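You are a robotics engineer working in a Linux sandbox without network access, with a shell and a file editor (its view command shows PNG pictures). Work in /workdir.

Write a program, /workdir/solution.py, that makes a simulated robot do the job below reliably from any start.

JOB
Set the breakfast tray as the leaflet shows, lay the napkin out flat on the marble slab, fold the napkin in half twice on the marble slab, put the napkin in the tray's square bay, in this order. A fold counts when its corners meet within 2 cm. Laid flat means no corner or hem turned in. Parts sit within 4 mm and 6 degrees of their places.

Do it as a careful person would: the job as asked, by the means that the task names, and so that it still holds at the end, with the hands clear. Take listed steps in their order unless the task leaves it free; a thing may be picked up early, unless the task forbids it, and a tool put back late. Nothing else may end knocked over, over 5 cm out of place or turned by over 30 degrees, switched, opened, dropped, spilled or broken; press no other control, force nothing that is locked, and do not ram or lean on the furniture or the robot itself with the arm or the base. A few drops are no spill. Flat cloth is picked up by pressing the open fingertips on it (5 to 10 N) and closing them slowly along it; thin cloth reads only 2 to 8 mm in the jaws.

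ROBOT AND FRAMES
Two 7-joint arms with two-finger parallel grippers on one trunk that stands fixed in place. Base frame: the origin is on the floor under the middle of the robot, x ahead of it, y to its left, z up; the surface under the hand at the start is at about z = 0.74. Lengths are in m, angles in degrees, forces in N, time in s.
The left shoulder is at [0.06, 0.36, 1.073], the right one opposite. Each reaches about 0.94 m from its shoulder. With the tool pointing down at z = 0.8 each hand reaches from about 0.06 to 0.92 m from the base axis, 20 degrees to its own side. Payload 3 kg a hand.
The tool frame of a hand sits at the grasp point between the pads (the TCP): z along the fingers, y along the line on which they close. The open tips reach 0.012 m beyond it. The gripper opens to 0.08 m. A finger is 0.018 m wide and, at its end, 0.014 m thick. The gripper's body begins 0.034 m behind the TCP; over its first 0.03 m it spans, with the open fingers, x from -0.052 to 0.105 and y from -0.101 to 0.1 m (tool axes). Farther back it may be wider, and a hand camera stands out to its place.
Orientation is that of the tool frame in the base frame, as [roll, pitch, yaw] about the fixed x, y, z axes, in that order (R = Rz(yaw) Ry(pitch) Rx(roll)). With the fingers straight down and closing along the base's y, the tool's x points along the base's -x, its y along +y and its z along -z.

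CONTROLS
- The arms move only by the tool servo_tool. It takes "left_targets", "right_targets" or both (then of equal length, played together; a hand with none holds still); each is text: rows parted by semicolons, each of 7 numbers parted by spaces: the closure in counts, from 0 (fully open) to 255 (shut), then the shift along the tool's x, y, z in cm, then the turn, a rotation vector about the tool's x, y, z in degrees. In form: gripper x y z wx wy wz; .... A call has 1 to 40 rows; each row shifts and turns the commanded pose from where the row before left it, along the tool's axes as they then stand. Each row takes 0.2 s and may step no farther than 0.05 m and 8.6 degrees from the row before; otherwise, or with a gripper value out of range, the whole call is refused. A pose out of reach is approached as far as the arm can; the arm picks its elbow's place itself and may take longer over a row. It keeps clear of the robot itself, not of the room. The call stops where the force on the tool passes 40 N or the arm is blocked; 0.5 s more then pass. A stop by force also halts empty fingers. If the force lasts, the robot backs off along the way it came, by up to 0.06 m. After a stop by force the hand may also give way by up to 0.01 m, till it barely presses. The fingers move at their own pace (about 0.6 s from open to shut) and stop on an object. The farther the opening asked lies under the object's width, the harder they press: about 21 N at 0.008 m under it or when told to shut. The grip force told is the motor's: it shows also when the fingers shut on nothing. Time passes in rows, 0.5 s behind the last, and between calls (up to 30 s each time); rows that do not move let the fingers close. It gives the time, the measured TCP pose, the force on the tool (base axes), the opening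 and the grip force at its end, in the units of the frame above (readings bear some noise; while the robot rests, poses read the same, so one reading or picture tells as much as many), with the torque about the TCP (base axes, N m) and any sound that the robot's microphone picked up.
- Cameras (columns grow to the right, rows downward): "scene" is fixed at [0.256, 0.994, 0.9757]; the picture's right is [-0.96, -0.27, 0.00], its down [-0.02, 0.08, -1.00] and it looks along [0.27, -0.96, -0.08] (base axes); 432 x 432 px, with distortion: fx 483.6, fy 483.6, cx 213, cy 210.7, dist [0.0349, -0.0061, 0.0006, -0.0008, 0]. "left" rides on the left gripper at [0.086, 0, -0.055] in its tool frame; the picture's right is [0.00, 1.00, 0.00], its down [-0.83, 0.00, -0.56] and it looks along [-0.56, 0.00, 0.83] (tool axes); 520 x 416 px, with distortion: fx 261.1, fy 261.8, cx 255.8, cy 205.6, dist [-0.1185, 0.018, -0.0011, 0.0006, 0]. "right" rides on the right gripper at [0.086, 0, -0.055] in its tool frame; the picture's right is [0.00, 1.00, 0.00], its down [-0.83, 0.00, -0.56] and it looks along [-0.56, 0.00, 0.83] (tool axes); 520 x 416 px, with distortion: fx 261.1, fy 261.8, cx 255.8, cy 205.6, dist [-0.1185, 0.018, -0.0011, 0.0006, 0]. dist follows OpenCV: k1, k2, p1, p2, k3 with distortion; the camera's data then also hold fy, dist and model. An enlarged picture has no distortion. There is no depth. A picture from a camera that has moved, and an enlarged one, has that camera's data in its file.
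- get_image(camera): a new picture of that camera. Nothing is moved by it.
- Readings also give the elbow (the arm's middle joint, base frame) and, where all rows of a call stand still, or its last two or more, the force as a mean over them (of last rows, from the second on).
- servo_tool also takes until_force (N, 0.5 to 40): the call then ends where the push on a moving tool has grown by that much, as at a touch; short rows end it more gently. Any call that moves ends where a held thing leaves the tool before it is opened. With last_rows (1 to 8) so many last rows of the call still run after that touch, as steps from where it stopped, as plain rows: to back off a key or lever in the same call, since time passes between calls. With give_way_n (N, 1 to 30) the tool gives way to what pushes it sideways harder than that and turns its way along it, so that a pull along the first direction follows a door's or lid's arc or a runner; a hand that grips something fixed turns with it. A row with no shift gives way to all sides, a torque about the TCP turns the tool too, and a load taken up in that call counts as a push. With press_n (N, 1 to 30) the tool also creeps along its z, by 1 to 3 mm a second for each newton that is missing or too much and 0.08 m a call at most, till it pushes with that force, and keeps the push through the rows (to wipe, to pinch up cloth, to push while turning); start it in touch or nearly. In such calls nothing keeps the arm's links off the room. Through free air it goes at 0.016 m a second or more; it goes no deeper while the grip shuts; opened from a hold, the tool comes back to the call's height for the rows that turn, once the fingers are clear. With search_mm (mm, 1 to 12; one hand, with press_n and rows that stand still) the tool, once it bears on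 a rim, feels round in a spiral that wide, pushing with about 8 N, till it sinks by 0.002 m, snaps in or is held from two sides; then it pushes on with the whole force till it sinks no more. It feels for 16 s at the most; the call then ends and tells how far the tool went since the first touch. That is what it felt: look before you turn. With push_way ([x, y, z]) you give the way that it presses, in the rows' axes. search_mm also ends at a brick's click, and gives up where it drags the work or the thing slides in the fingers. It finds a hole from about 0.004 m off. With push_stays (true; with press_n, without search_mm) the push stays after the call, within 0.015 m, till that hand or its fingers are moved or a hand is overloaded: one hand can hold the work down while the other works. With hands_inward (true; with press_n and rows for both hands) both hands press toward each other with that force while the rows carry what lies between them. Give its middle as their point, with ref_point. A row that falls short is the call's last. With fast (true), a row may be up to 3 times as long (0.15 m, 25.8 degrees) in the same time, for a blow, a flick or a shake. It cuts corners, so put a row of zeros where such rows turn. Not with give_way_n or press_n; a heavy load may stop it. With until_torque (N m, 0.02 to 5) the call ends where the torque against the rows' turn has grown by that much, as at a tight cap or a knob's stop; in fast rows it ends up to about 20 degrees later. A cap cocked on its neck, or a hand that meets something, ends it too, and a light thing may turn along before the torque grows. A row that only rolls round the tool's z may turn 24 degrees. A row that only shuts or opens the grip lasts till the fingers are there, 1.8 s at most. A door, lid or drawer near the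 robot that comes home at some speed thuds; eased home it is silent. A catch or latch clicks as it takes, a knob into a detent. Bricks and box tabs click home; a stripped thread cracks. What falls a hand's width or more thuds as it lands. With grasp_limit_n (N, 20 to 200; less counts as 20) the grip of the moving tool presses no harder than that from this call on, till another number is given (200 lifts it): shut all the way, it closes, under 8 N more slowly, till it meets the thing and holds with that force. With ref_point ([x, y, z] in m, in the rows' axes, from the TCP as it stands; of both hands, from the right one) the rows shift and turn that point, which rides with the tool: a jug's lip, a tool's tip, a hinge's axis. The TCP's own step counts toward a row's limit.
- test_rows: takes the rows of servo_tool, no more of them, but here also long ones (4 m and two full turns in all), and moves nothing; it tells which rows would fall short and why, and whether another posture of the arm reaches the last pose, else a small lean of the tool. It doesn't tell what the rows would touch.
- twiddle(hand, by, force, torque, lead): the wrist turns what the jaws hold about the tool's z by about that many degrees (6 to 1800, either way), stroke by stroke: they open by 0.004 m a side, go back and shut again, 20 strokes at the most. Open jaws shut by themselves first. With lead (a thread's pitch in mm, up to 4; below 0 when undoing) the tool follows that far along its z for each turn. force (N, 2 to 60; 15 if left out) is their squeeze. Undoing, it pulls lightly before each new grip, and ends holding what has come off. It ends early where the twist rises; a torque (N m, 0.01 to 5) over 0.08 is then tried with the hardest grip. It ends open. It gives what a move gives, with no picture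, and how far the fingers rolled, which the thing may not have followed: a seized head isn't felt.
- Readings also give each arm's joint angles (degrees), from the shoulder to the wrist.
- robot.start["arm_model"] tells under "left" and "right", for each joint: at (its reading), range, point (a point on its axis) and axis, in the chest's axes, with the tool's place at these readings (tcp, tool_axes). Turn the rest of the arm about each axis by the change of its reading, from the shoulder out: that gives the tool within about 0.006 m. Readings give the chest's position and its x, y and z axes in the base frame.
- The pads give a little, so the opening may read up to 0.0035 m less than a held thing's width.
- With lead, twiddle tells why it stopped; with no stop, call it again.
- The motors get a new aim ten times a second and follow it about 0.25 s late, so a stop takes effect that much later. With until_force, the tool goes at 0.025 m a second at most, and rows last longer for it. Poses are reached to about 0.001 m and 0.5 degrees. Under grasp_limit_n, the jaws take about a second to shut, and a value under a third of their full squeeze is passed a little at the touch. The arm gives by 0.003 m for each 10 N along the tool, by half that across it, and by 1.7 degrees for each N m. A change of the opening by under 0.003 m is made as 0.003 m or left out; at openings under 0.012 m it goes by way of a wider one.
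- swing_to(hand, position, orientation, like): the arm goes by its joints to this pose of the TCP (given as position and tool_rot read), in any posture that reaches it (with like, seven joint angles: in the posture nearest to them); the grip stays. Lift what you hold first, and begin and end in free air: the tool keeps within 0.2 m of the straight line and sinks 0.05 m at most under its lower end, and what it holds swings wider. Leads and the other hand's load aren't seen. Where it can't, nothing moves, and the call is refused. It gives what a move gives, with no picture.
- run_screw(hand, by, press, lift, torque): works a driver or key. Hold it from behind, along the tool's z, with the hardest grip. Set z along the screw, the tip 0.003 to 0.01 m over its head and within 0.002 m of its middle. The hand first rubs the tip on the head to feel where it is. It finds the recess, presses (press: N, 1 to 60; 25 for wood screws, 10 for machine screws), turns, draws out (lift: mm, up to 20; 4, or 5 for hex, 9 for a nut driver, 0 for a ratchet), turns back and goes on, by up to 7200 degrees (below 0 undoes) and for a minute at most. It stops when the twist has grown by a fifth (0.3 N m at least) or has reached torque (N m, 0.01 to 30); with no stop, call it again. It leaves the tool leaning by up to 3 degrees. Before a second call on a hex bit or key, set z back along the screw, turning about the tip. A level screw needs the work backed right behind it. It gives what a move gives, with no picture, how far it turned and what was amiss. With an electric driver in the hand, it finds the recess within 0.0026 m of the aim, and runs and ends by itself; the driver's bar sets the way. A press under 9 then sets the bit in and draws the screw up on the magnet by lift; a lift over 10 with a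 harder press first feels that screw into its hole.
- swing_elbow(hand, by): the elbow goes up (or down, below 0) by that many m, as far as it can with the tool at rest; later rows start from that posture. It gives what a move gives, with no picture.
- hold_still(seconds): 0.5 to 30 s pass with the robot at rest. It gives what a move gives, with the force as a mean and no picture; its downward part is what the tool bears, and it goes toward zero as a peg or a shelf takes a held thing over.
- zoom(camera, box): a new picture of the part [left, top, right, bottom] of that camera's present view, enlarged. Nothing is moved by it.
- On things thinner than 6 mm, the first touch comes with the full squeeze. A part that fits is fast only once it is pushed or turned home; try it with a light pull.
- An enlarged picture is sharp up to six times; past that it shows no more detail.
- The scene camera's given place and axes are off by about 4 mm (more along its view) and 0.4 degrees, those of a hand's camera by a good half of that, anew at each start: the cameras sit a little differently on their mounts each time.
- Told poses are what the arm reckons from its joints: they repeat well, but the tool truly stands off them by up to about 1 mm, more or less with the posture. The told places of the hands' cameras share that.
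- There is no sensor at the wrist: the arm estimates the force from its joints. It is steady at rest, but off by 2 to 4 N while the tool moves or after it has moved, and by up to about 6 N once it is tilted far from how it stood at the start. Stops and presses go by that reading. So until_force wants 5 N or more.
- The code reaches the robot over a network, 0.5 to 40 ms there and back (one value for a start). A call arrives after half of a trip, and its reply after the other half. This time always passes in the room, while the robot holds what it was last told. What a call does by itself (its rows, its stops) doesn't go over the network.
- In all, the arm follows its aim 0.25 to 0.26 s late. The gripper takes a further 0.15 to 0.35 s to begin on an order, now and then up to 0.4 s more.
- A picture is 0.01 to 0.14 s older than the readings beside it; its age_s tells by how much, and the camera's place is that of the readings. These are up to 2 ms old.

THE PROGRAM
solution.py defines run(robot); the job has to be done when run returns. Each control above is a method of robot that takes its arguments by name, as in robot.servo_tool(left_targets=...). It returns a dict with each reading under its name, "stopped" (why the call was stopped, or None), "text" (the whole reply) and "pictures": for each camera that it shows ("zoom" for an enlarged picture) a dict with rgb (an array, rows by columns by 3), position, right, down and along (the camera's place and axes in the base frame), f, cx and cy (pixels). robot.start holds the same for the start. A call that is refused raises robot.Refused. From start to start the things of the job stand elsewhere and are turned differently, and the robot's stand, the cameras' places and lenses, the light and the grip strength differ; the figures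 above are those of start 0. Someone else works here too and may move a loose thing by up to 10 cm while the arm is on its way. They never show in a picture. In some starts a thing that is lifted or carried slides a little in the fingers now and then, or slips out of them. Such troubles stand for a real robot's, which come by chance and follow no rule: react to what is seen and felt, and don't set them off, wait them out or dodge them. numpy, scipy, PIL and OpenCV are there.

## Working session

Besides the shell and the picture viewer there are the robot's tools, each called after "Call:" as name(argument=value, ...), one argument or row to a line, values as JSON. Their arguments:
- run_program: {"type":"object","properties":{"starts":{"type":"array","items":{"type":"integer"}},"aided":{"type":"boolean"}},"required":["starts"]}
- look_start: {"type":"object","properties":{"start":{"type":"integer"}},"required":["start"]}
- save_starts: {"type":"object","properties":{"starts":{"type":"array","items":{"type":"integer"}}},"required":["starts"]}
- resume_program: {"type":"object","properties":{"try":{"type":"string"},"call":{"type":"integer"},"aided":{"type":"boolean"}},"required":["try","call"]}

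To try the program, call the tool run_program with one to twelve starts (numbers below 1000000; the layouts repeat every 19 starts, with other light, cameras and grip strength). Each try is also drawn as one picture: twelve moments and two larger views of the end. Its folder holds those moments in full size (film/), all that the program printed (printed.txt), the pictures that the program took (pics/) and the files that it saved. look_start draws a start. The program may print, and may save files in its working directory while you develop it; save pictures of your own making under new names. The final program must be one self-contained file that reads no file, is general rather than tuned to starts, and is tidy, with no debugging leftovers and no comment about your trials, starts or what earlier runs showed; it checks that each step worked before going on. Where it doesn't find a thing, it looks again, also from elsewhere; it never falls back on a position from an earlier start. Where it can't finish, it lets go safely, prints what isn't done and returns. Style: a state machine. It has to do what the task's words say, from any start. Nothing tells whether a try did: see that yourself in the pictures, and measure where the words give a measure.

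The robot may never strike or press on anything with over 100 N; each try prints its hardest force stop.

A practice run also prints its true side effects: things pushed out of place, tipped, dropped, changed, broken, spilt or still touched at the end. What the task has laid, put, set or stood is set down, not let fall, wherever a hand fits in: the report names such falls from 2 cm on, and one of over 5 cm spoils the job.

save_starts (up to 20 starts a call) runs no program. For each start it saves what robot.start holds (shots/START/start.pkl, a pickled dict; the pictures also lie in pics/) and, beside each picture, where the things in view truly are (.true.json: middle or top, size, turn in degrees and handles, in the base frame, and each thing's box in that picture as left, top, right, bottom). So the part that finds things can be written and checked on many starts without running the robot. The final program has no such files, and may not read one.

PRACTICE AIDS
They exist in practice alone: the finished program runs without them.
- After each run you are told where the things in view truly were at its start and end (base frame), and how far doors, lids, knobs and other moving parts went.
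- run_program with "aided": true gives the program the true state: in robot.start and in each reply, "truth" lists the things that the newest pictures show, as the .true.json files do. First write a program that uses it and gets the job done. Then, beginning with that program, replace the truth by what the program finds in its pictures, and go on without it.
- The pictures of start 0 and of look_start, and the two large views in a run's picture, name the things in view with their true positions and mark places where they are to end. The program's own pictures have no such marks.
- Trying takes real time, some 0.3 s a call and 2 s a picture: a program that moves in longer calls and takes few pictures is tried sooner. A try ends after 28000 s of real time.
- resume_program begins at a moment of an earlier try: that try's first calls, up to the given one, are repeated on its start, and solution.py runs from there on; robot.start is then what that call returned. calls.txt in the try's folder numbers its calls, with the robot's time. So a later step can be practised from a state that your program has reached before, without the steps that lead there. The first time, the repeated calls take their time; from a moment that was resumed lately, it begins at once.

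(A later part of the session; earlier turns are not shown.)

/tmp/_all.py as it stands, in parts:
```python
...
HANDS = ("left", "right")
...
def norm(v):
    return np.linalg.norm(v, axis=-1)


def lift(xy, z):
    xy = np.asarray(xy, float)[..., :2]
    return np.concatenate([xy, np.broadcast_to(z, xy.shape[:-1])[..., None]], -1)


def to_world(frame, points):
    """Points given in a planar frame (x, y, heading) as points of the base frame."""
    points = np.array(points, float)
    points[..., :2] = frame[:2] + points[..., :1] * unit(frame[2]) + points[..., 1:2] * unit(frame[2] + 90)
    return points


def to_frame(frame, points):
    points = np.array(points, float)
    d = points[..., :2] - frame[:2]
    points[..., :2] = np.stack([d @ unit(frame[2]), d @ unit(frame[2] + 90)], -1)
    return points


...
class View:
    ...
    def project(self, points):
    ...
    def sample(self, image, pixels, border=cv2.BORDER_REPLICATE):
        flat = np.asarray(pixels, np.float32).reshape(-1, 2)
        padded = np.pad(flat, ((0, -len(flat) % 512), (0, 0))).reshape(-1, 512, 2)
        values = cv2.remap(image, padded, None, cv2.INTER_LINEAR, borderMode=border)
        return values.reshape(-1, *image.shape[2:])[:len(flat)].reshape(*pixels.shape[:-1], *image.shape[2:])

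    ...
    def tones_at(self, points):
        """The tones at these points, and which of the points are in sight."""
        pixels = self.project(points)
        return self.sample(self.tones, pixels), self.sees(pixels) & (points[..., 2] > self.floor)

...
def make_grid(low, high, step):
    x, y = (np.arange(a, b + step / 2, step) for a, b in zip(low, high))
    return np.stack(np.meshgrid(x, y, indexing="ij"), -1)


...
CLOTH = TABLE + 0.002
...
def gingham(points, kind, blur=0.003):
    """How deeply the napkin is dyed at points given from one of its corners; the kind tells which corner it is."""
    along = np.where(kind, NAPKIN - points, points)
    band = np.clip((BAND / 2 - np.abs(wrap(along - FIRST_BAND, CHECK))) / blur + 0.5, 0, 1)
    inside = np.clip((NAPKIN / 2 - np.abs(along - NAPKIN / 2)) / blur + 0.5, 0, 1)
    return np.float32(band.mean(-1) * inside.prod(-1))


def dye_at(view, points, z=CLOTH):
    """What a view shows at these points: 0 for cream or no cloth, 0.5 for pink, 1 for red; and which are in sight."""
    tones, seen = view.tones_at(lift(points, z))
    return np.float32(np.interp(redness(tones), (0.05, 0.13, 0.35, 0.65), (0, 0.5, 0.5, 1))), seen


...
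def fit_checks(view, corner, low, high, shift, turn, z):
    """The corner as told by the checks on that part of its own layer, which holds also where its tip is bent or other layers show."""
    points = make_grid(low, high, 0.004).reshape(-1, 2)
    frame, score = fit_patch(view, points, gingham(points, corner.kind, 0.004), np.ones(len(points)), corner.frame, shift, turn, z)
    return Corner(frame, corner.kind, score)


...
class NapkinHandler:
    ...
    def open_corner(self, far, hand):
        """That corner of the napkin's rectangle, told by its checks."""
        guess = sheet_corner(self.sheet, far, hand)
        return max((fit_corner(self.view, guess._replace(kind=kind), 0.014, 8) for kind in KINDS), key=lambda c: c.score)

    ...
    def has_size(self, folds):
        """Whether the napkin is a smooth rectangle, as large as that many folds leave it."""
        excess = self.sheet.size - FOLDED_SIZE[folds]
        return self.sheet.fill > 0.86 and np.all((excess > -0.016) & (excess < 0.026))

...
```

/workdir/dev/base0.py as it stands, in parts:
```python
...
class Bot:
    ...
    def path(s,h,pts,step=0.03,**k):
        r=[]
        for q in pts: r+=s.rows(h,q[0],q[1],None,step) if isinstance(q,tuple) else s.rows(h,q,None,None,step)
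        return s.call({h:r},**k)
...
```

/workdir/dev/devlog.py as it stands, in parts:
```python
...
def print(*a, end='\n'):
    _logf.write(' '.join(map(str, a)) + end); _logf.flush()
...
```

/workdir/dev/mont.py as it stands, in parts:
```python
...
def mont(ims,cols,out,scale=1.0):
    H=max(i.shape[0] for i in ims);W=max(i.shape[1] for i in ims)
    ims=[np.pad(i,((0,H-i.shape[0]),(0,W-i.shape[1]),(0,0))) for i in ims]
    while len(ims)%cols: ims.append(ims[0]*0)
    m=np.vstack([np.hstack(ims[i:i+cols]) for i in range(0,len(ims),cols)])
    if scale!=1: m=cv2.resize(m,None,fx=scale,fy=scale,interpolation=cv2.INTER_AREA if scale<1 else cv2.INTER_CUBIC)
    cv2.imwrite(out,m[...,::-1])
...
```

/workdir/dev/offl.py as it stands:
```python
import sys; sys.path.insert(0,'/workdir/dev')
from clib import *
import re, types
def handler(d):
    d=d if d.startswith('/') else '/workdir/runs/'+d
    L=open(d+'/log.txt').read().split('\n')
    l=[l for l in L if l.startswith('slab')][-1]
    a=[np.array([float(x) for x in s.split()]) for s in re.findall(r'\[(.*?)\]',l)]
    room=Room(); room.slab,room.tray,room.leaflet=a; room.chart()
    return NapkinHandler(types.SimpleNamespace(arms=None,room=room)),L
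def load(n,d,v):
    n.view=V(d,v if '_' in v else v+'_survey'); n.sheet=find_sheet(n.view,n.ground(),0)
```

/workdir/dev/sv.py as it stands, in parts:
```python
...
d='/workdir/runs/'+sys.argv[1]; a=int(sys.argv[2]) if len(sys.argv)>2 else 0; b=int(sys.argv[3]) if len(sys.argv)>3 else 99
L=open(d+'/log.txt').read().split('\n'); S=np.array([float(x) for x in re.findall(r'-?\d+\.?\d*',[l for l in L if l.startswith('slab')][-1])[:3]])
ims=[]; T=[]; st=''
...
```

View /workdir/view/a.png

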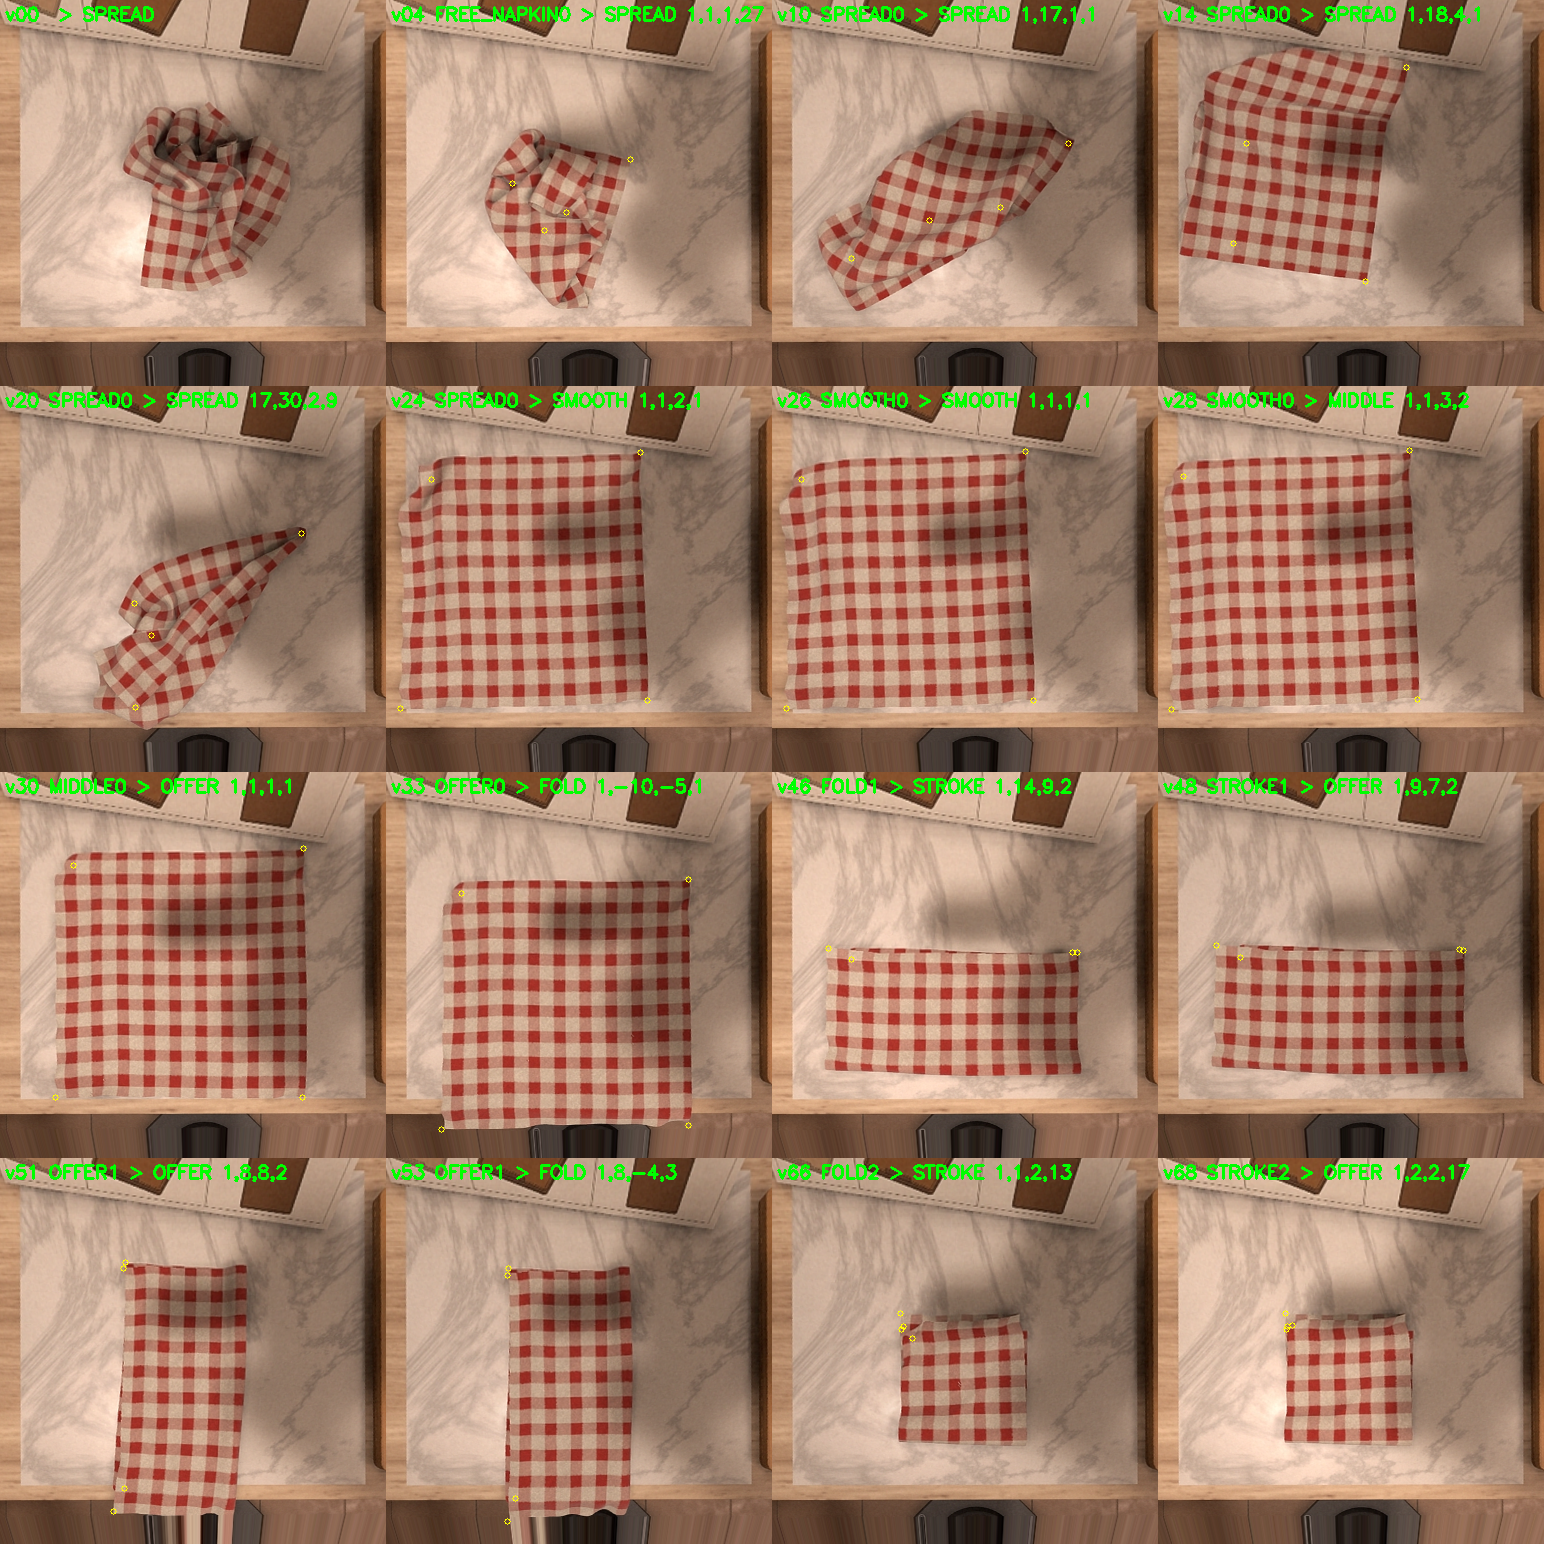

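```bash
cd /workdir/dev; cat > g1.py <<'E'
# all surveyed open corners with truth
from offl import *
import pickle
G['print']=lambda *a,**k:None
R=[]
for d in sorted(x for a in sys.argv[1:] for x in glob.glob('/workdir/runs/%s_*'%a)):
    try: n,L=handler(d)
    except Exception: continue
    T=None
    for i,l in enumerate(L):
        if l.startswith('NAP'): T=np.array(eval(re.search(r'\[\[.*\]\]',l)[0])) if '[[' in l else None; st=l.split()[1]
        if l.startswith('== ') and 'READ' not in l: T=None
        m=re.match(r'  (v\d+) *$',l)
        if m and T is not None and os.path.exists(d+'/'+m[1]+'_survey.pkl') and st[-1]=='0' and st[:-1] in ('SPREAD','SMOOTH','MIDDLE','HANG_OUT','TURN'):
            if np.sort(norm(T[:,None]-T).ravel())[4]<.26: continue
            load(n,d,m[1])
            if not n.sheet or not n.has_size(0): continue
            for far in (0,1):
                for h in HANDS:
                    c=n.open_corner(far,h)
                    p=fit_checks(n.view,c,(.02,.02),(.1,.1),.006,4,CLOTH)
                    t=T[norm(T[:,:2]-c.frame[:2]).argmin()]
                    R.append(dict(d=d,v=m[1],st=st,far=far,h=h,c=tuple(c),p=tuple(p),t=t,ins=to_frame(p.frame,t[:2])))
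pickle.dump(R,open('/tmp/g1.pkl','wb'))
print(len(R))
E
time python3 g1.py 04? 05? 060
```

```text
1248
real	4m7.386s
user	3m47.185s
sys	0m29.145s
```

```bash
cd /workdir/dev; cat > g2.py <<'E'
from offl import *
import pickle
R=pickle.load(open('/tmp/g1.pkl','rb'))
ins=np.array([norm(np.maximum(r['ins'],0)) for r in R])*1000; sc=np.array([r['c'][2] for r in R]); z=np.array([r['t'][2]-.74 for r in R])*1000
print('inset \\ score  <.7 .7-.8 .8-.84 .84-.88 .88-.92 >.92')
for a,b in ((0,4),(4,7),(7,10),(10,13),(13,16),(16,20),(20,25),(25,35),(35,999)):
    m=(ins>=a)&(ins<b); print(a,b,np.histogram(sc[m],[-9,.7,.8,.84,.88,.92,2])[0],'z',np.round(np.percentile(z[m],[10,50,90])))
sel=[r for r,i,s in zip(R,ins,sc) if i>11 and s>.78]
ims=[]
for r in sel[:48]:
    v=V(r['d'],r['v']+'_survey'); g=make_grid((-.02,-.02),(.06,.06),.0004)
    im=np.ascontiguousarray(v.sample(v.rgb,v.project(lift(to_world(r['p'][0],g),CLOTH))))
    q=((r['ins']+.02)/.0004).astype(int); cv2.circle(im,(int(q[1]),int(q[0])),3,(255,255,0),1); cv2.circle(im,(50,50),2,(0,0,255),-1)
    ims.append(lab(im,'%s %s %.2f z%.0f'%(r['d'][-12:].replace('_start',':'),r['v'],r['c'][2],(r['t'][2]-.74)*1000)))
print(len(sel)); mont(ims,8,'/workdir/view/a.png')
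E
python3 g2.py
```

```text
inset \ score  <.7 .7-.8 .8-.84 .84-.88 .88-.92 >.92
0 4 [  1   4   4  15  35 629] z [1. 1. 8.]
4 7 [  5   6   3   9  28 124] z [ 1.  7. 13.]
7 10 [ 8  4  6 15 28 69] z [ 1. 10. 15.]
10 13 [ 2  3  4  8 20 35] z [ 1.  9. 16.]
13 16 [ 0  5  8 12  7 17] z [ 7. 12. 21.]
16 20 [ 1 11  5  1 10  7] z [ 1. 12. 19.]
20 25 [ 7  5  4  2 12  1] z [ 1. 13. 19.]
25 35 [ 8 10  4  9  1  0] z [ 1. 11. 16.]
35 999 [22  6  5  1  2  0] z [ 1.  1. 18.]
155
```

View /workdir/view/a.png

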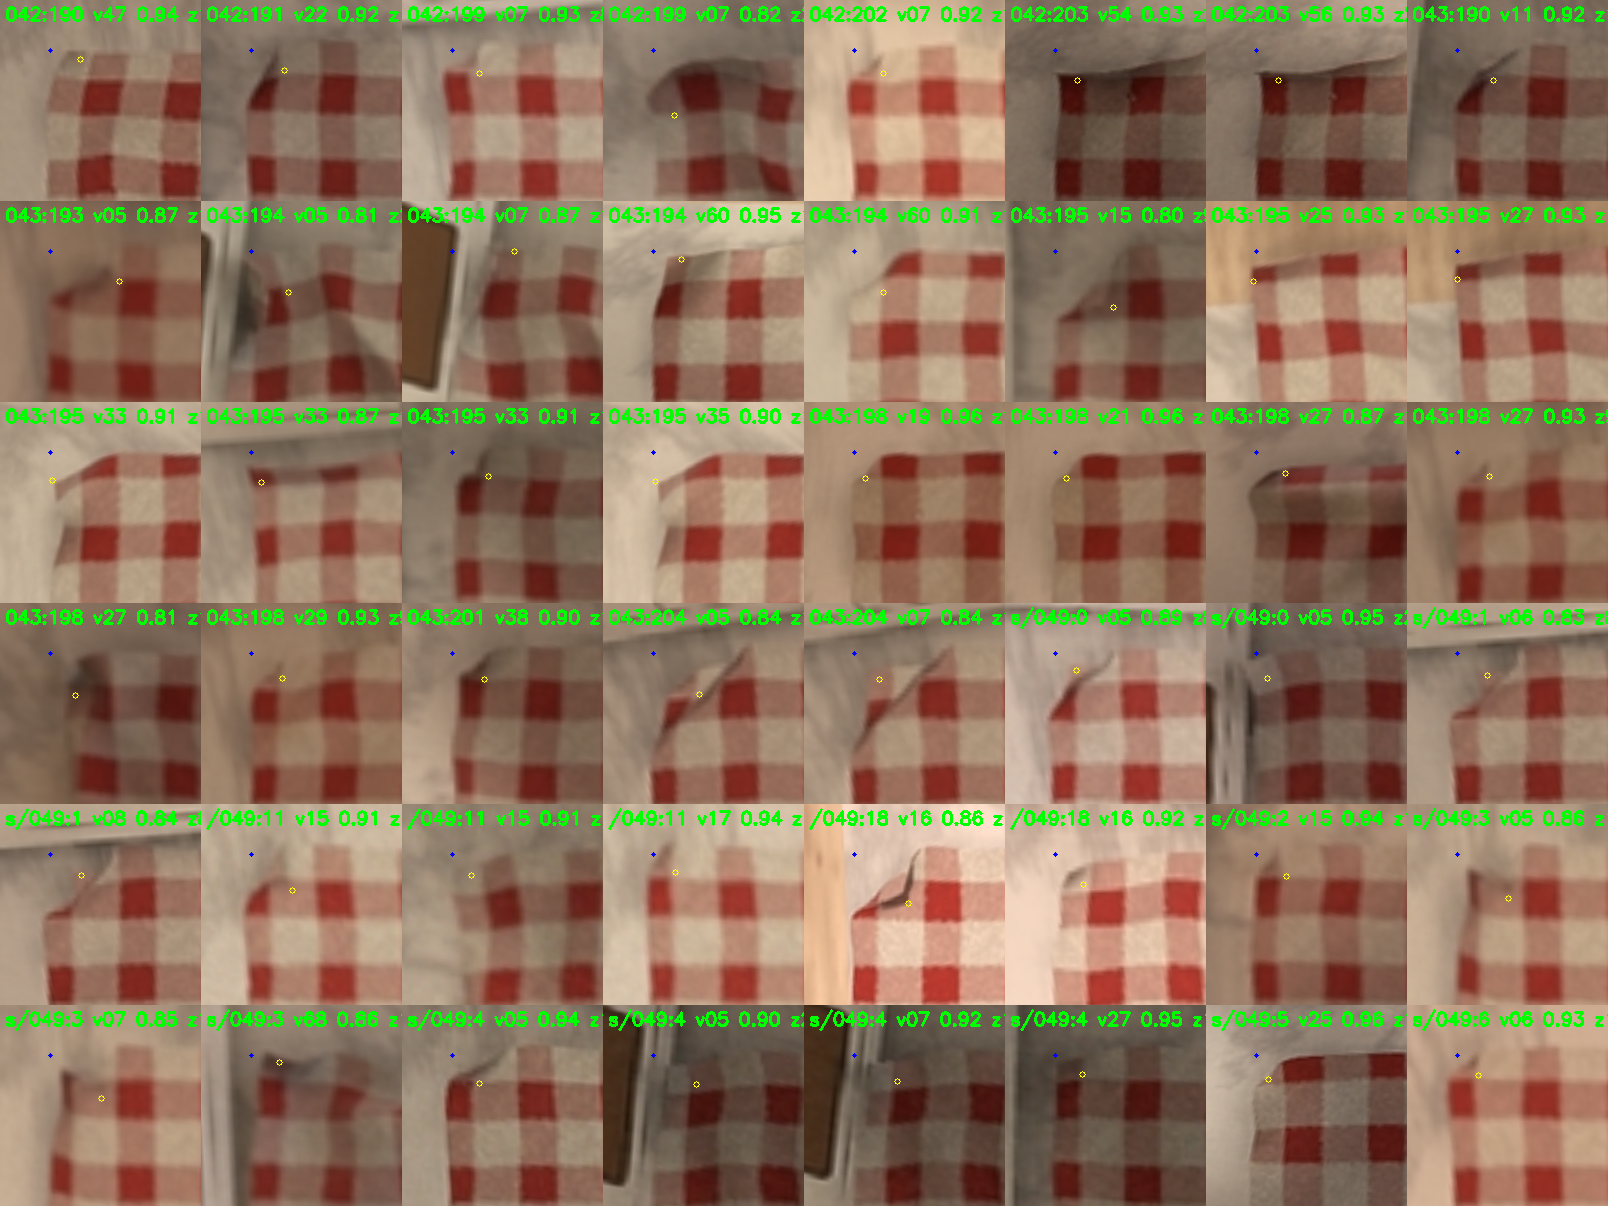

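```bash
cd /workdir/dev; cat > g3.py <<'E'
from offl import *
import pickle
R=pickle.load(open('/tmp/g1.pkl','rb'))
g=make_grid((-.012,-.012),(.06,.06),.001)
out=[]; last=None
for r in R:
    if (r['d'],r['v'])!=last: v=V(r['d'],r['v']+'_survey'); last=(r['d'],r['v'])
    r['tones']=[v.tones_at(lift(to_world(r[k][0],g),CLOTH))[0].astype(np.float16) for k in 'pc']
    r['dye']=[dye_at(v,to_world(r[k][0],g))[0].astype(np.float16) for k in 'pc']
pickle.dump(R,open('/tmp/g3.pkl','wb'))
E
python3 g3.py; cat > g4.py <<'E'
from offl import *
import pickle
R=pickle.load(open('/tmp/g3.pkl','rb'))
g=make_grid((-.012,-.012),(.06,.06),.001)
ins=np.array([norm(np.maximum(r['ins'],0)) for r in R])*1000; sc=np.array([r['c'][2] for r in R]); z=np.array([r['t'][2]-.74 for r in R])*1000
kind=np.array([sum(r['c'][1]) for r in R])
def cut(r,w):
    m=(g.min(-1)>.0005)&(g.sum(-1)<.05); p=g[m]; d=np.minimum(gingham(p,r['c'][1]),.5); s=np.minimum(r['dye'][w][m].astype(float),.5)
    ks=np.arange(0,.045,.001); cost=[np.sum((s-d*np.clip((p.sum(-1)-k)/.004+.5,0,1))**2)+k*20 for k in ks]
    return ks[np.argmin(cost)]*1000
for w in (0,1):
  K=np.array([cut(r,w) for r in R])
  for kd in (0,1,2):
    print('frame',w,'kind',kd,'cut: <8 8-12 12-15 15-18 18-21 21-25 >25')
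    for a,b in ((0,7),(7,10),(10,13),(13,16),(16,20),(20,25),(25,999)):
        m=(ins>=a)&(ins<b)&(sc>.8)&(kind==kd); print('   ',a,b,np.histogram(K[m],[-9,8,12,15,18,21,25,99])[0])
E
python3 g4.py
```

```text
frame 0 kind 0 cut: <8 8-12 12-15 15-18 18-21 21-25 >25
    0 7 [249  12   0   0   0   0   0]
    7 10 [18  2  5  0  0  0  0]
    10 13 [3 4 0 0 1 0 0]
    13 16 [0 1 0 0 0 0 0]
    16 20 [0 0 0 0 0 0 0]
    20 25 [0 0 0 0 0 0 0]
    25 999 [0 0 0 0 0 0 0]
frame 0 kind 1 cut: <8 8-12 12-15 15-18 18-21 21-25 >25
    0 7 [344  13   7   3   4   0   0]
    7 10 [21 11 22  4  9  0  0]
    10 13 [ 5 10 17  8  5  3  1]
    13 16 [ 4 13  4  0  4 11  1]
    16 20 [0 0 8 5 2 0 1]
    20 25 [1 0 2 2 5 4 1]
    25 999 [1 0 2 2 3 3 4]
frame 0 kind 2 cut: <8 8-12 12-15 15-18 18-21 21-25 >25
    0 7 [74  0 27 63 32 16  3]
    7 10 [7 0 3 6 4 5 1]
    10 13 [4 0 0 1 1 4 0]
    13 16 [1 0 0 0 0 5 0]
    16 20 [2 0 0 0 0 3 2]
    20 25 [0 0 0 0 0 2 2]
    25 999 [0 0 0 1 0 2 4]
frame 1 kind 0 cut: <8 8-12 12-15 15-18 18-21 21-25 >25
    0 7 [253   8   0   0   0   0   0]
    7 10 [20  5  0  0  0  0  0]
    10 13 [8 0 0 0 0 0 0]
    13 16 [0 1 0 0 0 0 0]
    16 20 [0 0 0 0 0 0 0]
    20 25 [0 0 0 0 0 0 0]
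    25 999 [0 0 0 0 0 0 0]
frame 1 kind 1 cut: <8 8-12 12-15 15-18 18-21 21-25 >25
    0 7 [350  14   7   0   0   0   0]
    7 10 [22 19 14  5  5  2  0]
    10 13 [ 5 11 14 10  7  1  1]
    13 16 [ 4 12  5  1  5  9  1]
    16 20 [ 0  0 10  3  2  0  1]
    20 25 [1 0 2 3 2 7 0]
    25 999 [1 0 3 2 3 4 2]
frame 1 kind 2 cut: <8 8-12 12-15 15-18 18-21 21-25 >25
    0 7 [97  0 38 65 14  1  0]
    7 10 [12  0  4  6  3  1  0]
    10 13 [4 0 0 2 4 0 0]
    13 16 [1 0 0 1 4 0 0]
    16 20 [2 0 0 1 1 3 0]
    20 25 [0 0 0 0 1 3 0]
    25 999 [0 0 0 1 1 2 3]
```

```bash
cd /workdir/dev; cat > g5.py <<'E'
exec(open('g4.py').read().split('for w in (0,1)')[0])
from collections import defaultdict
by=defaultdict(list)
for i,r in enumerate(R): by[r['d'],r['v']].append(i)
rows=[]
for (d,v),I in by.items():
    if d.split('/')[-1][:3]<'053': continue
    L=open(d+'/log.txt').read().split('\n'); k=next(i for i,l in enumerate(L) if l.strip()==v)
    st=[(i,l.split()[1]) for i,l in enumerate(L) if i>k and l.startswith('==') and 'READ' not in l]
    if not st or st[0][1]!='OFFER': continue
    j=next((i for i,s in st if s!='OFFER'),None)
    if j is None or 'FOLD' not in L[j]: continue
    e=next((i for i,s in st if s in('SPREAD','HANG_OUT','SMOOTH')),len(L))
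    P=lambda t:[l.split() for l in L[j:e] if l.startswith('PAIRS '+t)]
    f1=P('FOLD1'); f2=P('FOLD2'); s=P('STOW2')
    if not f1: continue
    rows.append((max(ins[I[2:]]),d[-12:],' '.join('%d:%2.0f/%2.0f/%.2f'%(kind[i],ins[i],cut(R[i],1),sc[i]) for i in I),f1[0][3],f2[0][7] if f2 else '-',s[0][7] if s else '-'))
for r in sorted(rows): print(*r[1:])
E
python3 g5.py
```

```text
057_start196 0: 1/ 2/0.97 1: 1/ 0/0.98 1: 0/ 3/0.94 2: 2/ 0/0.96 3/2 - -
056_start197 0: 3/ 4/0.96 1: 0/ 0/0.98 1: 2/ 0/0.96 2: 0/14/0.93 8/7 11/11 11/11
058_start208 2: 4/15/0.96 1: 7/10/0.96 1: 0/ 6/0.84 0: 2/ 3/0.92 8/8 - -
059_start301 0: 5/ 3/0.97 1: 1/ 0/0.98 1: 2/ 6/0.95 2: 2/ 0/0.95 9/5 10/10 17/17
057_start202 0: 1/ 2/0.97 1: 0/ 0/0.97 1: 3/ 2/0.95 2: 2/17/0.93 5/5 5/5 6/6
053_start191 1: 0/ 0/0.98 2: 5/ 0/0.98 0: 1/ 0/0.91 1: 3/ 2/0.97 13/12 9/7 8/6
058_start203 2: 2/15/0.97 1: 0/ 0/0.98 1: 3/ 7/0.86 0: 2/ 2/0.96 10/8 25/17 23/14
060_start320 0: 4/ 3/0.96 1: 0/ 0/0.97 1: 3/ 5/0.95 2: 2/ 0/0.96 7/4 11/9 9/6
059_start306 0: 5/ 3/0.96 1: 0/ 0/0.98 1: 0/ 0/0.95 2: 3/14/0.88 3/3 9/8 17/17
059_start310 0: 2/ 2/0.97 1: 1/ 0/0.98 1: 1/ 0/0.97 2: 3/ 0/0.97 6/6 11/11 15/15
056_start206 0: 3/ 3/0.96 1: 0/ 0/0.98 1: 3/ 6/0.97 2: 2/18/0.94 11/7 10/7 10/7
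060_start329 0: 1/ 1/0.97 1: 0/ 0/0.98 1: 2/ 2/0.95 2: 3/ 0/0.96 3/3 14/14 13/13
059_start300 0: 1/ 0/0.97 1: 1/ 0/0.98 1: 1/ 4/0.94 2: 3/17/0.96 11/8 13/11 18/17
057_start206 0: 4/ 3/0.96 1: 0/ 0/0.98 1: 3/ 6/0.97 2: 3/17/0.92 11/8 11/9 10/8
058_start207 0: 3/ 5/0.95 1: 0/ 0/0.97 1: 3/ 2/0.95 2: 1/18/0.91 7/3 13/10 11/8
057_start205 1: 1/ 5/0.97 2: 0/14/0.97 0: 1/ 1/0.94 1: 3/ 4/0.96 19/16 20/18 36/35
054_start207 1:11/17/0.93 2: 0/ 0/0.98 0: 3/ 5/0.88 1: 2/ 7/0.94 16/11 16/16 16/16
059_start302 1: 3/ 6/0.96 0: 4/ 2/0.97 2: 1/ 0/0.96 1: 4/ 5/0.96 10/5 23/22 14/10
054_start200 0: 0/ 0/0.98 1: 0/ 0/0.98 1: 4/ 5/0.97 2: 2/ 0/0.93 9/6 15/14 13/11
057_start192 0: 3/ 0/0.97 1: 1/ 0/0.98 1: 4/ 5/0.96 2: 0/14/0.96 10/5 - -
058_start196 0: 2/ 1/0.97 1: 2/ 0/0.98 1: 4/ 4/0.94 2: 2/ 0/0.90 6/5 8/8 9/9
057_start201 2: 1/ 0/0.97 1: 2/ 0/0.98 1: 0/12/0.93 0: 4/ 2/0.95 13/11 - -
056_start202 1: 2/ 6/0.98 2: 0/ 0/0.98 0: 4/ 0/0.95 1: 4/ 2/0.96 14/14 9/9 9/9
060_start325 0: 1/ 0/0.96 1: 0/ 0/0.98 1: 2/ 0/0.94 2: 4/14/0.95 5/4 13/12 14/14
054_start199 0: 1/ 2/0.96 1: 0/ 0/0.98 1: 4/ 0/0.96 2: 1/14/0.95 7/7 9/9 11/11
056_start204 0: 1/ 3/0.97 1: 0/ 0/0.98 1: 4/ 0/0.97 2: 0/15/0.97 7/7 10/10 13/13
053_start195 0: 3/ 7/0.95 1: 0/ 0/0.98 1: 2/ 3/0.96 2: 4/ 0/0.95 7/1 12/11 16/16
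056_start190 0: 0/ 0/0.96 1: 0/ 0/0.98 1: 4/ 3/0.96 2: 1/ 0/0.91 11/9 195/194 -
059_start305 0: 1/ 3/0.96 1: 0/ 0/0.98 1: 3/ 8/0.96 2: 5/15/0.95 12/11 17/16 14/13
056_start196 1: 7/11/0.94 2: 7/16/0.97 0: 3/ 0/0.93 1: 5/ 0/0.95 10/10 - -
053_start197 0: 2/ 4/0.96 1: 0/ 0/0.97 1: 5/ 0/0.96 2: 0/14/0.94 6/6 8/7 17/17
056_start198 0: 2/ 1/0.97 1: 0/ 0/0.98 1: 5/ 3/0.96 2: 1/ 0/0.85 9/8 11/11 18/18
060_start331 0: 1/ 1/0.96 1: 1/ 3/0.98 1: 5/ 0/0.95 2: 1/17/0.93 4/3 10/10 9/9
054_start191 0: 3/ 3/0.96 1: 0/ 0/0.98 1: 5/ 6/0.96 2: 5/15/0.96 9/5 11/9 11/8
054_start202 1: 0/ 6/0.97 2: 1/13/0.97 0: 2/ 0/0.95 1: 5/ 0/0.96 24/24 28/28 36/35
053_start196 0: 1/ 2/0.97 1: 0/ 0/0.98 1: 5/ 6/0.93 2: 5/ 0/0.94 5/5 9/9 8/8
060_start330 0: 1/ 2/0.96 1: 0/ 0/0.97 1: 1/ 4/0.96 2: 6/15/0.95 13/9 14/12 8/3
054_start192 0: 2/ 2/0.93 1: 0/ 0/0.96 1: 6/ 6/0.94 2: 3/ 0/0.96 6/6 7/7 9/8
057_start203 2: 6/15/0.96 1: 0/ 0/0.98 1: 6/14/0.91 0: 4/ 1/0.95 25/24 - -
059_start303 1: 3/ 3/0.97 2: 9/ 0/0.98 0: 6/ 5/0.91 1: 4/ 4/0.96 19/15 32/25 26/18
060_start321 2: 1/ 0/0.98 1: 5/ 5/0.96 1: 5/10/0.95 0: 6/ 5/0.90 12/12 - -
056_start196 0: 3/ 1/0.97 1: 3/ 0/0.98 1: 4/ 0/0.94 2: 6/ 0/0.95 10/9 201/201 -
058_start195 0: 2/ 1/0.98 1: 0/ 0/0.97 1: 6/ 0/0.93 2: 1/17/0.83 14/1 18/16 17/16
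058_start191 0: 2/ 2/0.96 1: 0/ 0/0.98 1: 0/ 0/0.96 2: 6/15/0.95 2/2 8/8 6/6
057_start190 1:10/15/0.90 2: 0/ 0/0.98 0: 4/ 0/0.96 1: 6/ 2/0.97 5/4 8/8 8/7
056_start201 2: 2/ 0/0.97 1: 8/ 5/0.89 1: 6/10/0.91 0: 7/ 6/0.92 9/7 - -
054_start208 1: 4/ 6/0.97 2: 0/14/0.98 0: 7/ 0/0.92 1: 4/ 6/0.94 28/26 13/10 10/4
057_start195 1: 1/ 0/0.95 2: 0/ 0/0.98 0: 3/ 0/0.90 1: 7/ 4/0.97 10/9 - -
060_start324 0: 1/ 2/0.97 1: 0/ 0/0.98 1: 4/ 5/0.97 2: 7/ 0/0.93 11/6 10/9 7/2
056_start201 1: 0/ 3/0.96 2:11/ 0/0.98 0: 3/ 8/0.88 1: 7/ 5/0.90 18/18 194/194 -
059_start309 1:18/14/0.94 2: 2/13/0.98 0: 0/ 0/0.93 1: 7/ 8/0.89 20/17 18/15 19/18
058_start200 0: 2/ 0/0.98 1: 0/ 0/0.98 1: 7/ 7/0.94 2: 5/ 0/0.95 7/6 13/13 13/13
053_start201 1: 3/13/0.93 2: 1/ 0/0.98 0: 3/ 0/0.92 1: 8/ 5/0.96 25/25 29/28 23/23
056_start208 1:10/16/0.93 2: 0/16/0.97 0: 8/ 4/0.90 1: 7/ 2/0.95 19/17 8/6 6/3
060_start328 0: 1/ 1/0.96 1: 0/ 0/0.98 1: 8/ 6/0.95 2: 4/ 0/0.93 8/7 12/12 18/18
054_start205 1: 8/17/0.92 2: 2/ 0/0.98 0: 6/ 0/0.95 1: 8/ 3/0.96 13/13 12/12 8/8
057_start208 0: 3/ 0/0.94 1: 0/ 0/0.98 1: 6/ 3/0.94 2: 8/14/0.94 11/11 24/24 -
054_start190 1: 4/ 7/0.94 2: 0/ 0/0.98 0: 3/ 0/0.96 1: 8/ 3/0.97 11/11 17/15 15/15
058_start205 0: 0/ 0/0.98 1: 0/ 0/0.97 1: 9/11/0.93 2: 1/15/0.96 16/12 13/11 16/15
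056_start195 0: 6/ 9/0.93 1: 3/ 7/0.96 1: 9/11/0.86 2: 3/16/0.81 6/4 12/9 10/7
056_start194 2: 3/ 0/0.97 1: 5/ 6/0.98 1: 4/ 7/0.94 0:10/ 5/0.93 21/21 - -
054_start193 0: 2/ 6/0.94 1: 0/ 0/0.96 1:10/11/0.90 2: 8/ 0/0.93 7/7 13/13 16/15
059_start304 2: 0/ 0/0.97 1: 3/ 3/0.97 1:10/21/0.85 0: 5/ 0/0.93 18/9 24/21 23/19
058_start190 2: 1/ 0/0.97 1: 2/ 0/0.98 1:10/22/0.85 0: 7/ 4/0.92 19/14 17/14 16/13
057_start198 0: 3/ 1/0.97 1: 2/ 0/0.98 1: 7/ 5/0.96 2:10/17/0.92 12/12 15/15 16/16
053_start192 0: 6/ 6/0.94 1: 3/ 5/0.98 1:11/13/0.94 2: 3/14/0.96 22/20 192/192 188/188
053_start194 0: 3/ 1/0.98 1: 1/ 0/0.98 1: 7/ 4/0.92 2:11/18/0.92 12/10 12/12 24/24
058_start201 1: 3/ 7/0.91 0: 2/ 0/0.97 2: 0/15/0.95 0:11/ 0/0.94 14/9 - -
059_start311 1: 1/ 7/0.94 2: 5/14/0.98 0: 1/ 0/0.91 1:13/ 5/0.95 16/16 22/22 21/21
057_start203 1:10/19/0.90 0: 5/ 6/0.94 2: 5/18/0.93 1:13/23/0.85 17/9 - -
053_start205 0: 0/ 0/0.97 1: 2/ 0/0.96 1:14/20/0.87 2: 1/15/0.96 20/18 200/200 201/200
060_start326 0: 2/ 4/0.96 1: 2/ 0/0.96 1:14/11/0.92 2: 2/ 0/0.93 11/9 15/14 11/9
059_start308 0: 4/ 2/0.97 1: 0/ 0/0.98 1: 2/ 2/0.95 2:14/18/0.92 13/4 19/18 21/20
053_start198 0: 1/ 1/0.96 1: 0/ 0/0.98 1:14/11/0.94 2: 7/19/0.90 17/16 20/20 25/25
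058_start194 0: 1/ 1/0.98 1: 1/ 0/0.98 1: 4/ 6/0.93 2:14/20/0.89 15/5 21/20 17/16
053_start200 0: 3/ 0/0.97 1: 0/ 0/0.98 1:14/24/0.84 2: 9/14/0.92 24/23 27/27 34/34
053_start193 0: 7/ 0/0.91 1: 4/10/0.89 1:15/ 3/0.90 2: 4/19/0.92 15/12 24/24 17/17
060_start327 0: 1/ 1/0.97 1: 0/ 0/0.98 1: 5/ 4/0.96 1:15/ 6/0.86 23/21 26/25 24/24
057_start207 2: 3/17/0.97 1: 0/ 0/0.98 1:15/23/0.82 0: 5/ 7/0.89 25/12 28/26 27/26
060_start323 2:18/ 0/0.83 0:10/ 8/0.91 2: 2/15/0.95 1:20/23/0.82 21/18 - -
056_start194 0: 2/ 1/0.98 1: 2/ 0/0.98 1: 3/ 6/0.97 2:26/27/0.81 12/4 23/22 -
060_start322 2: 0/ 0/0.95 1: 4/ 5/0.98 1:28/21/0.87 0: 0/ 0/0.89 34/34 38/36 27/23
054_start194 0: 1/ 1/0.97 1: 0/ 0/0.98 1: 3/ 5/0.96 1:37/19/0.80 14/5 13/13 17/15
```

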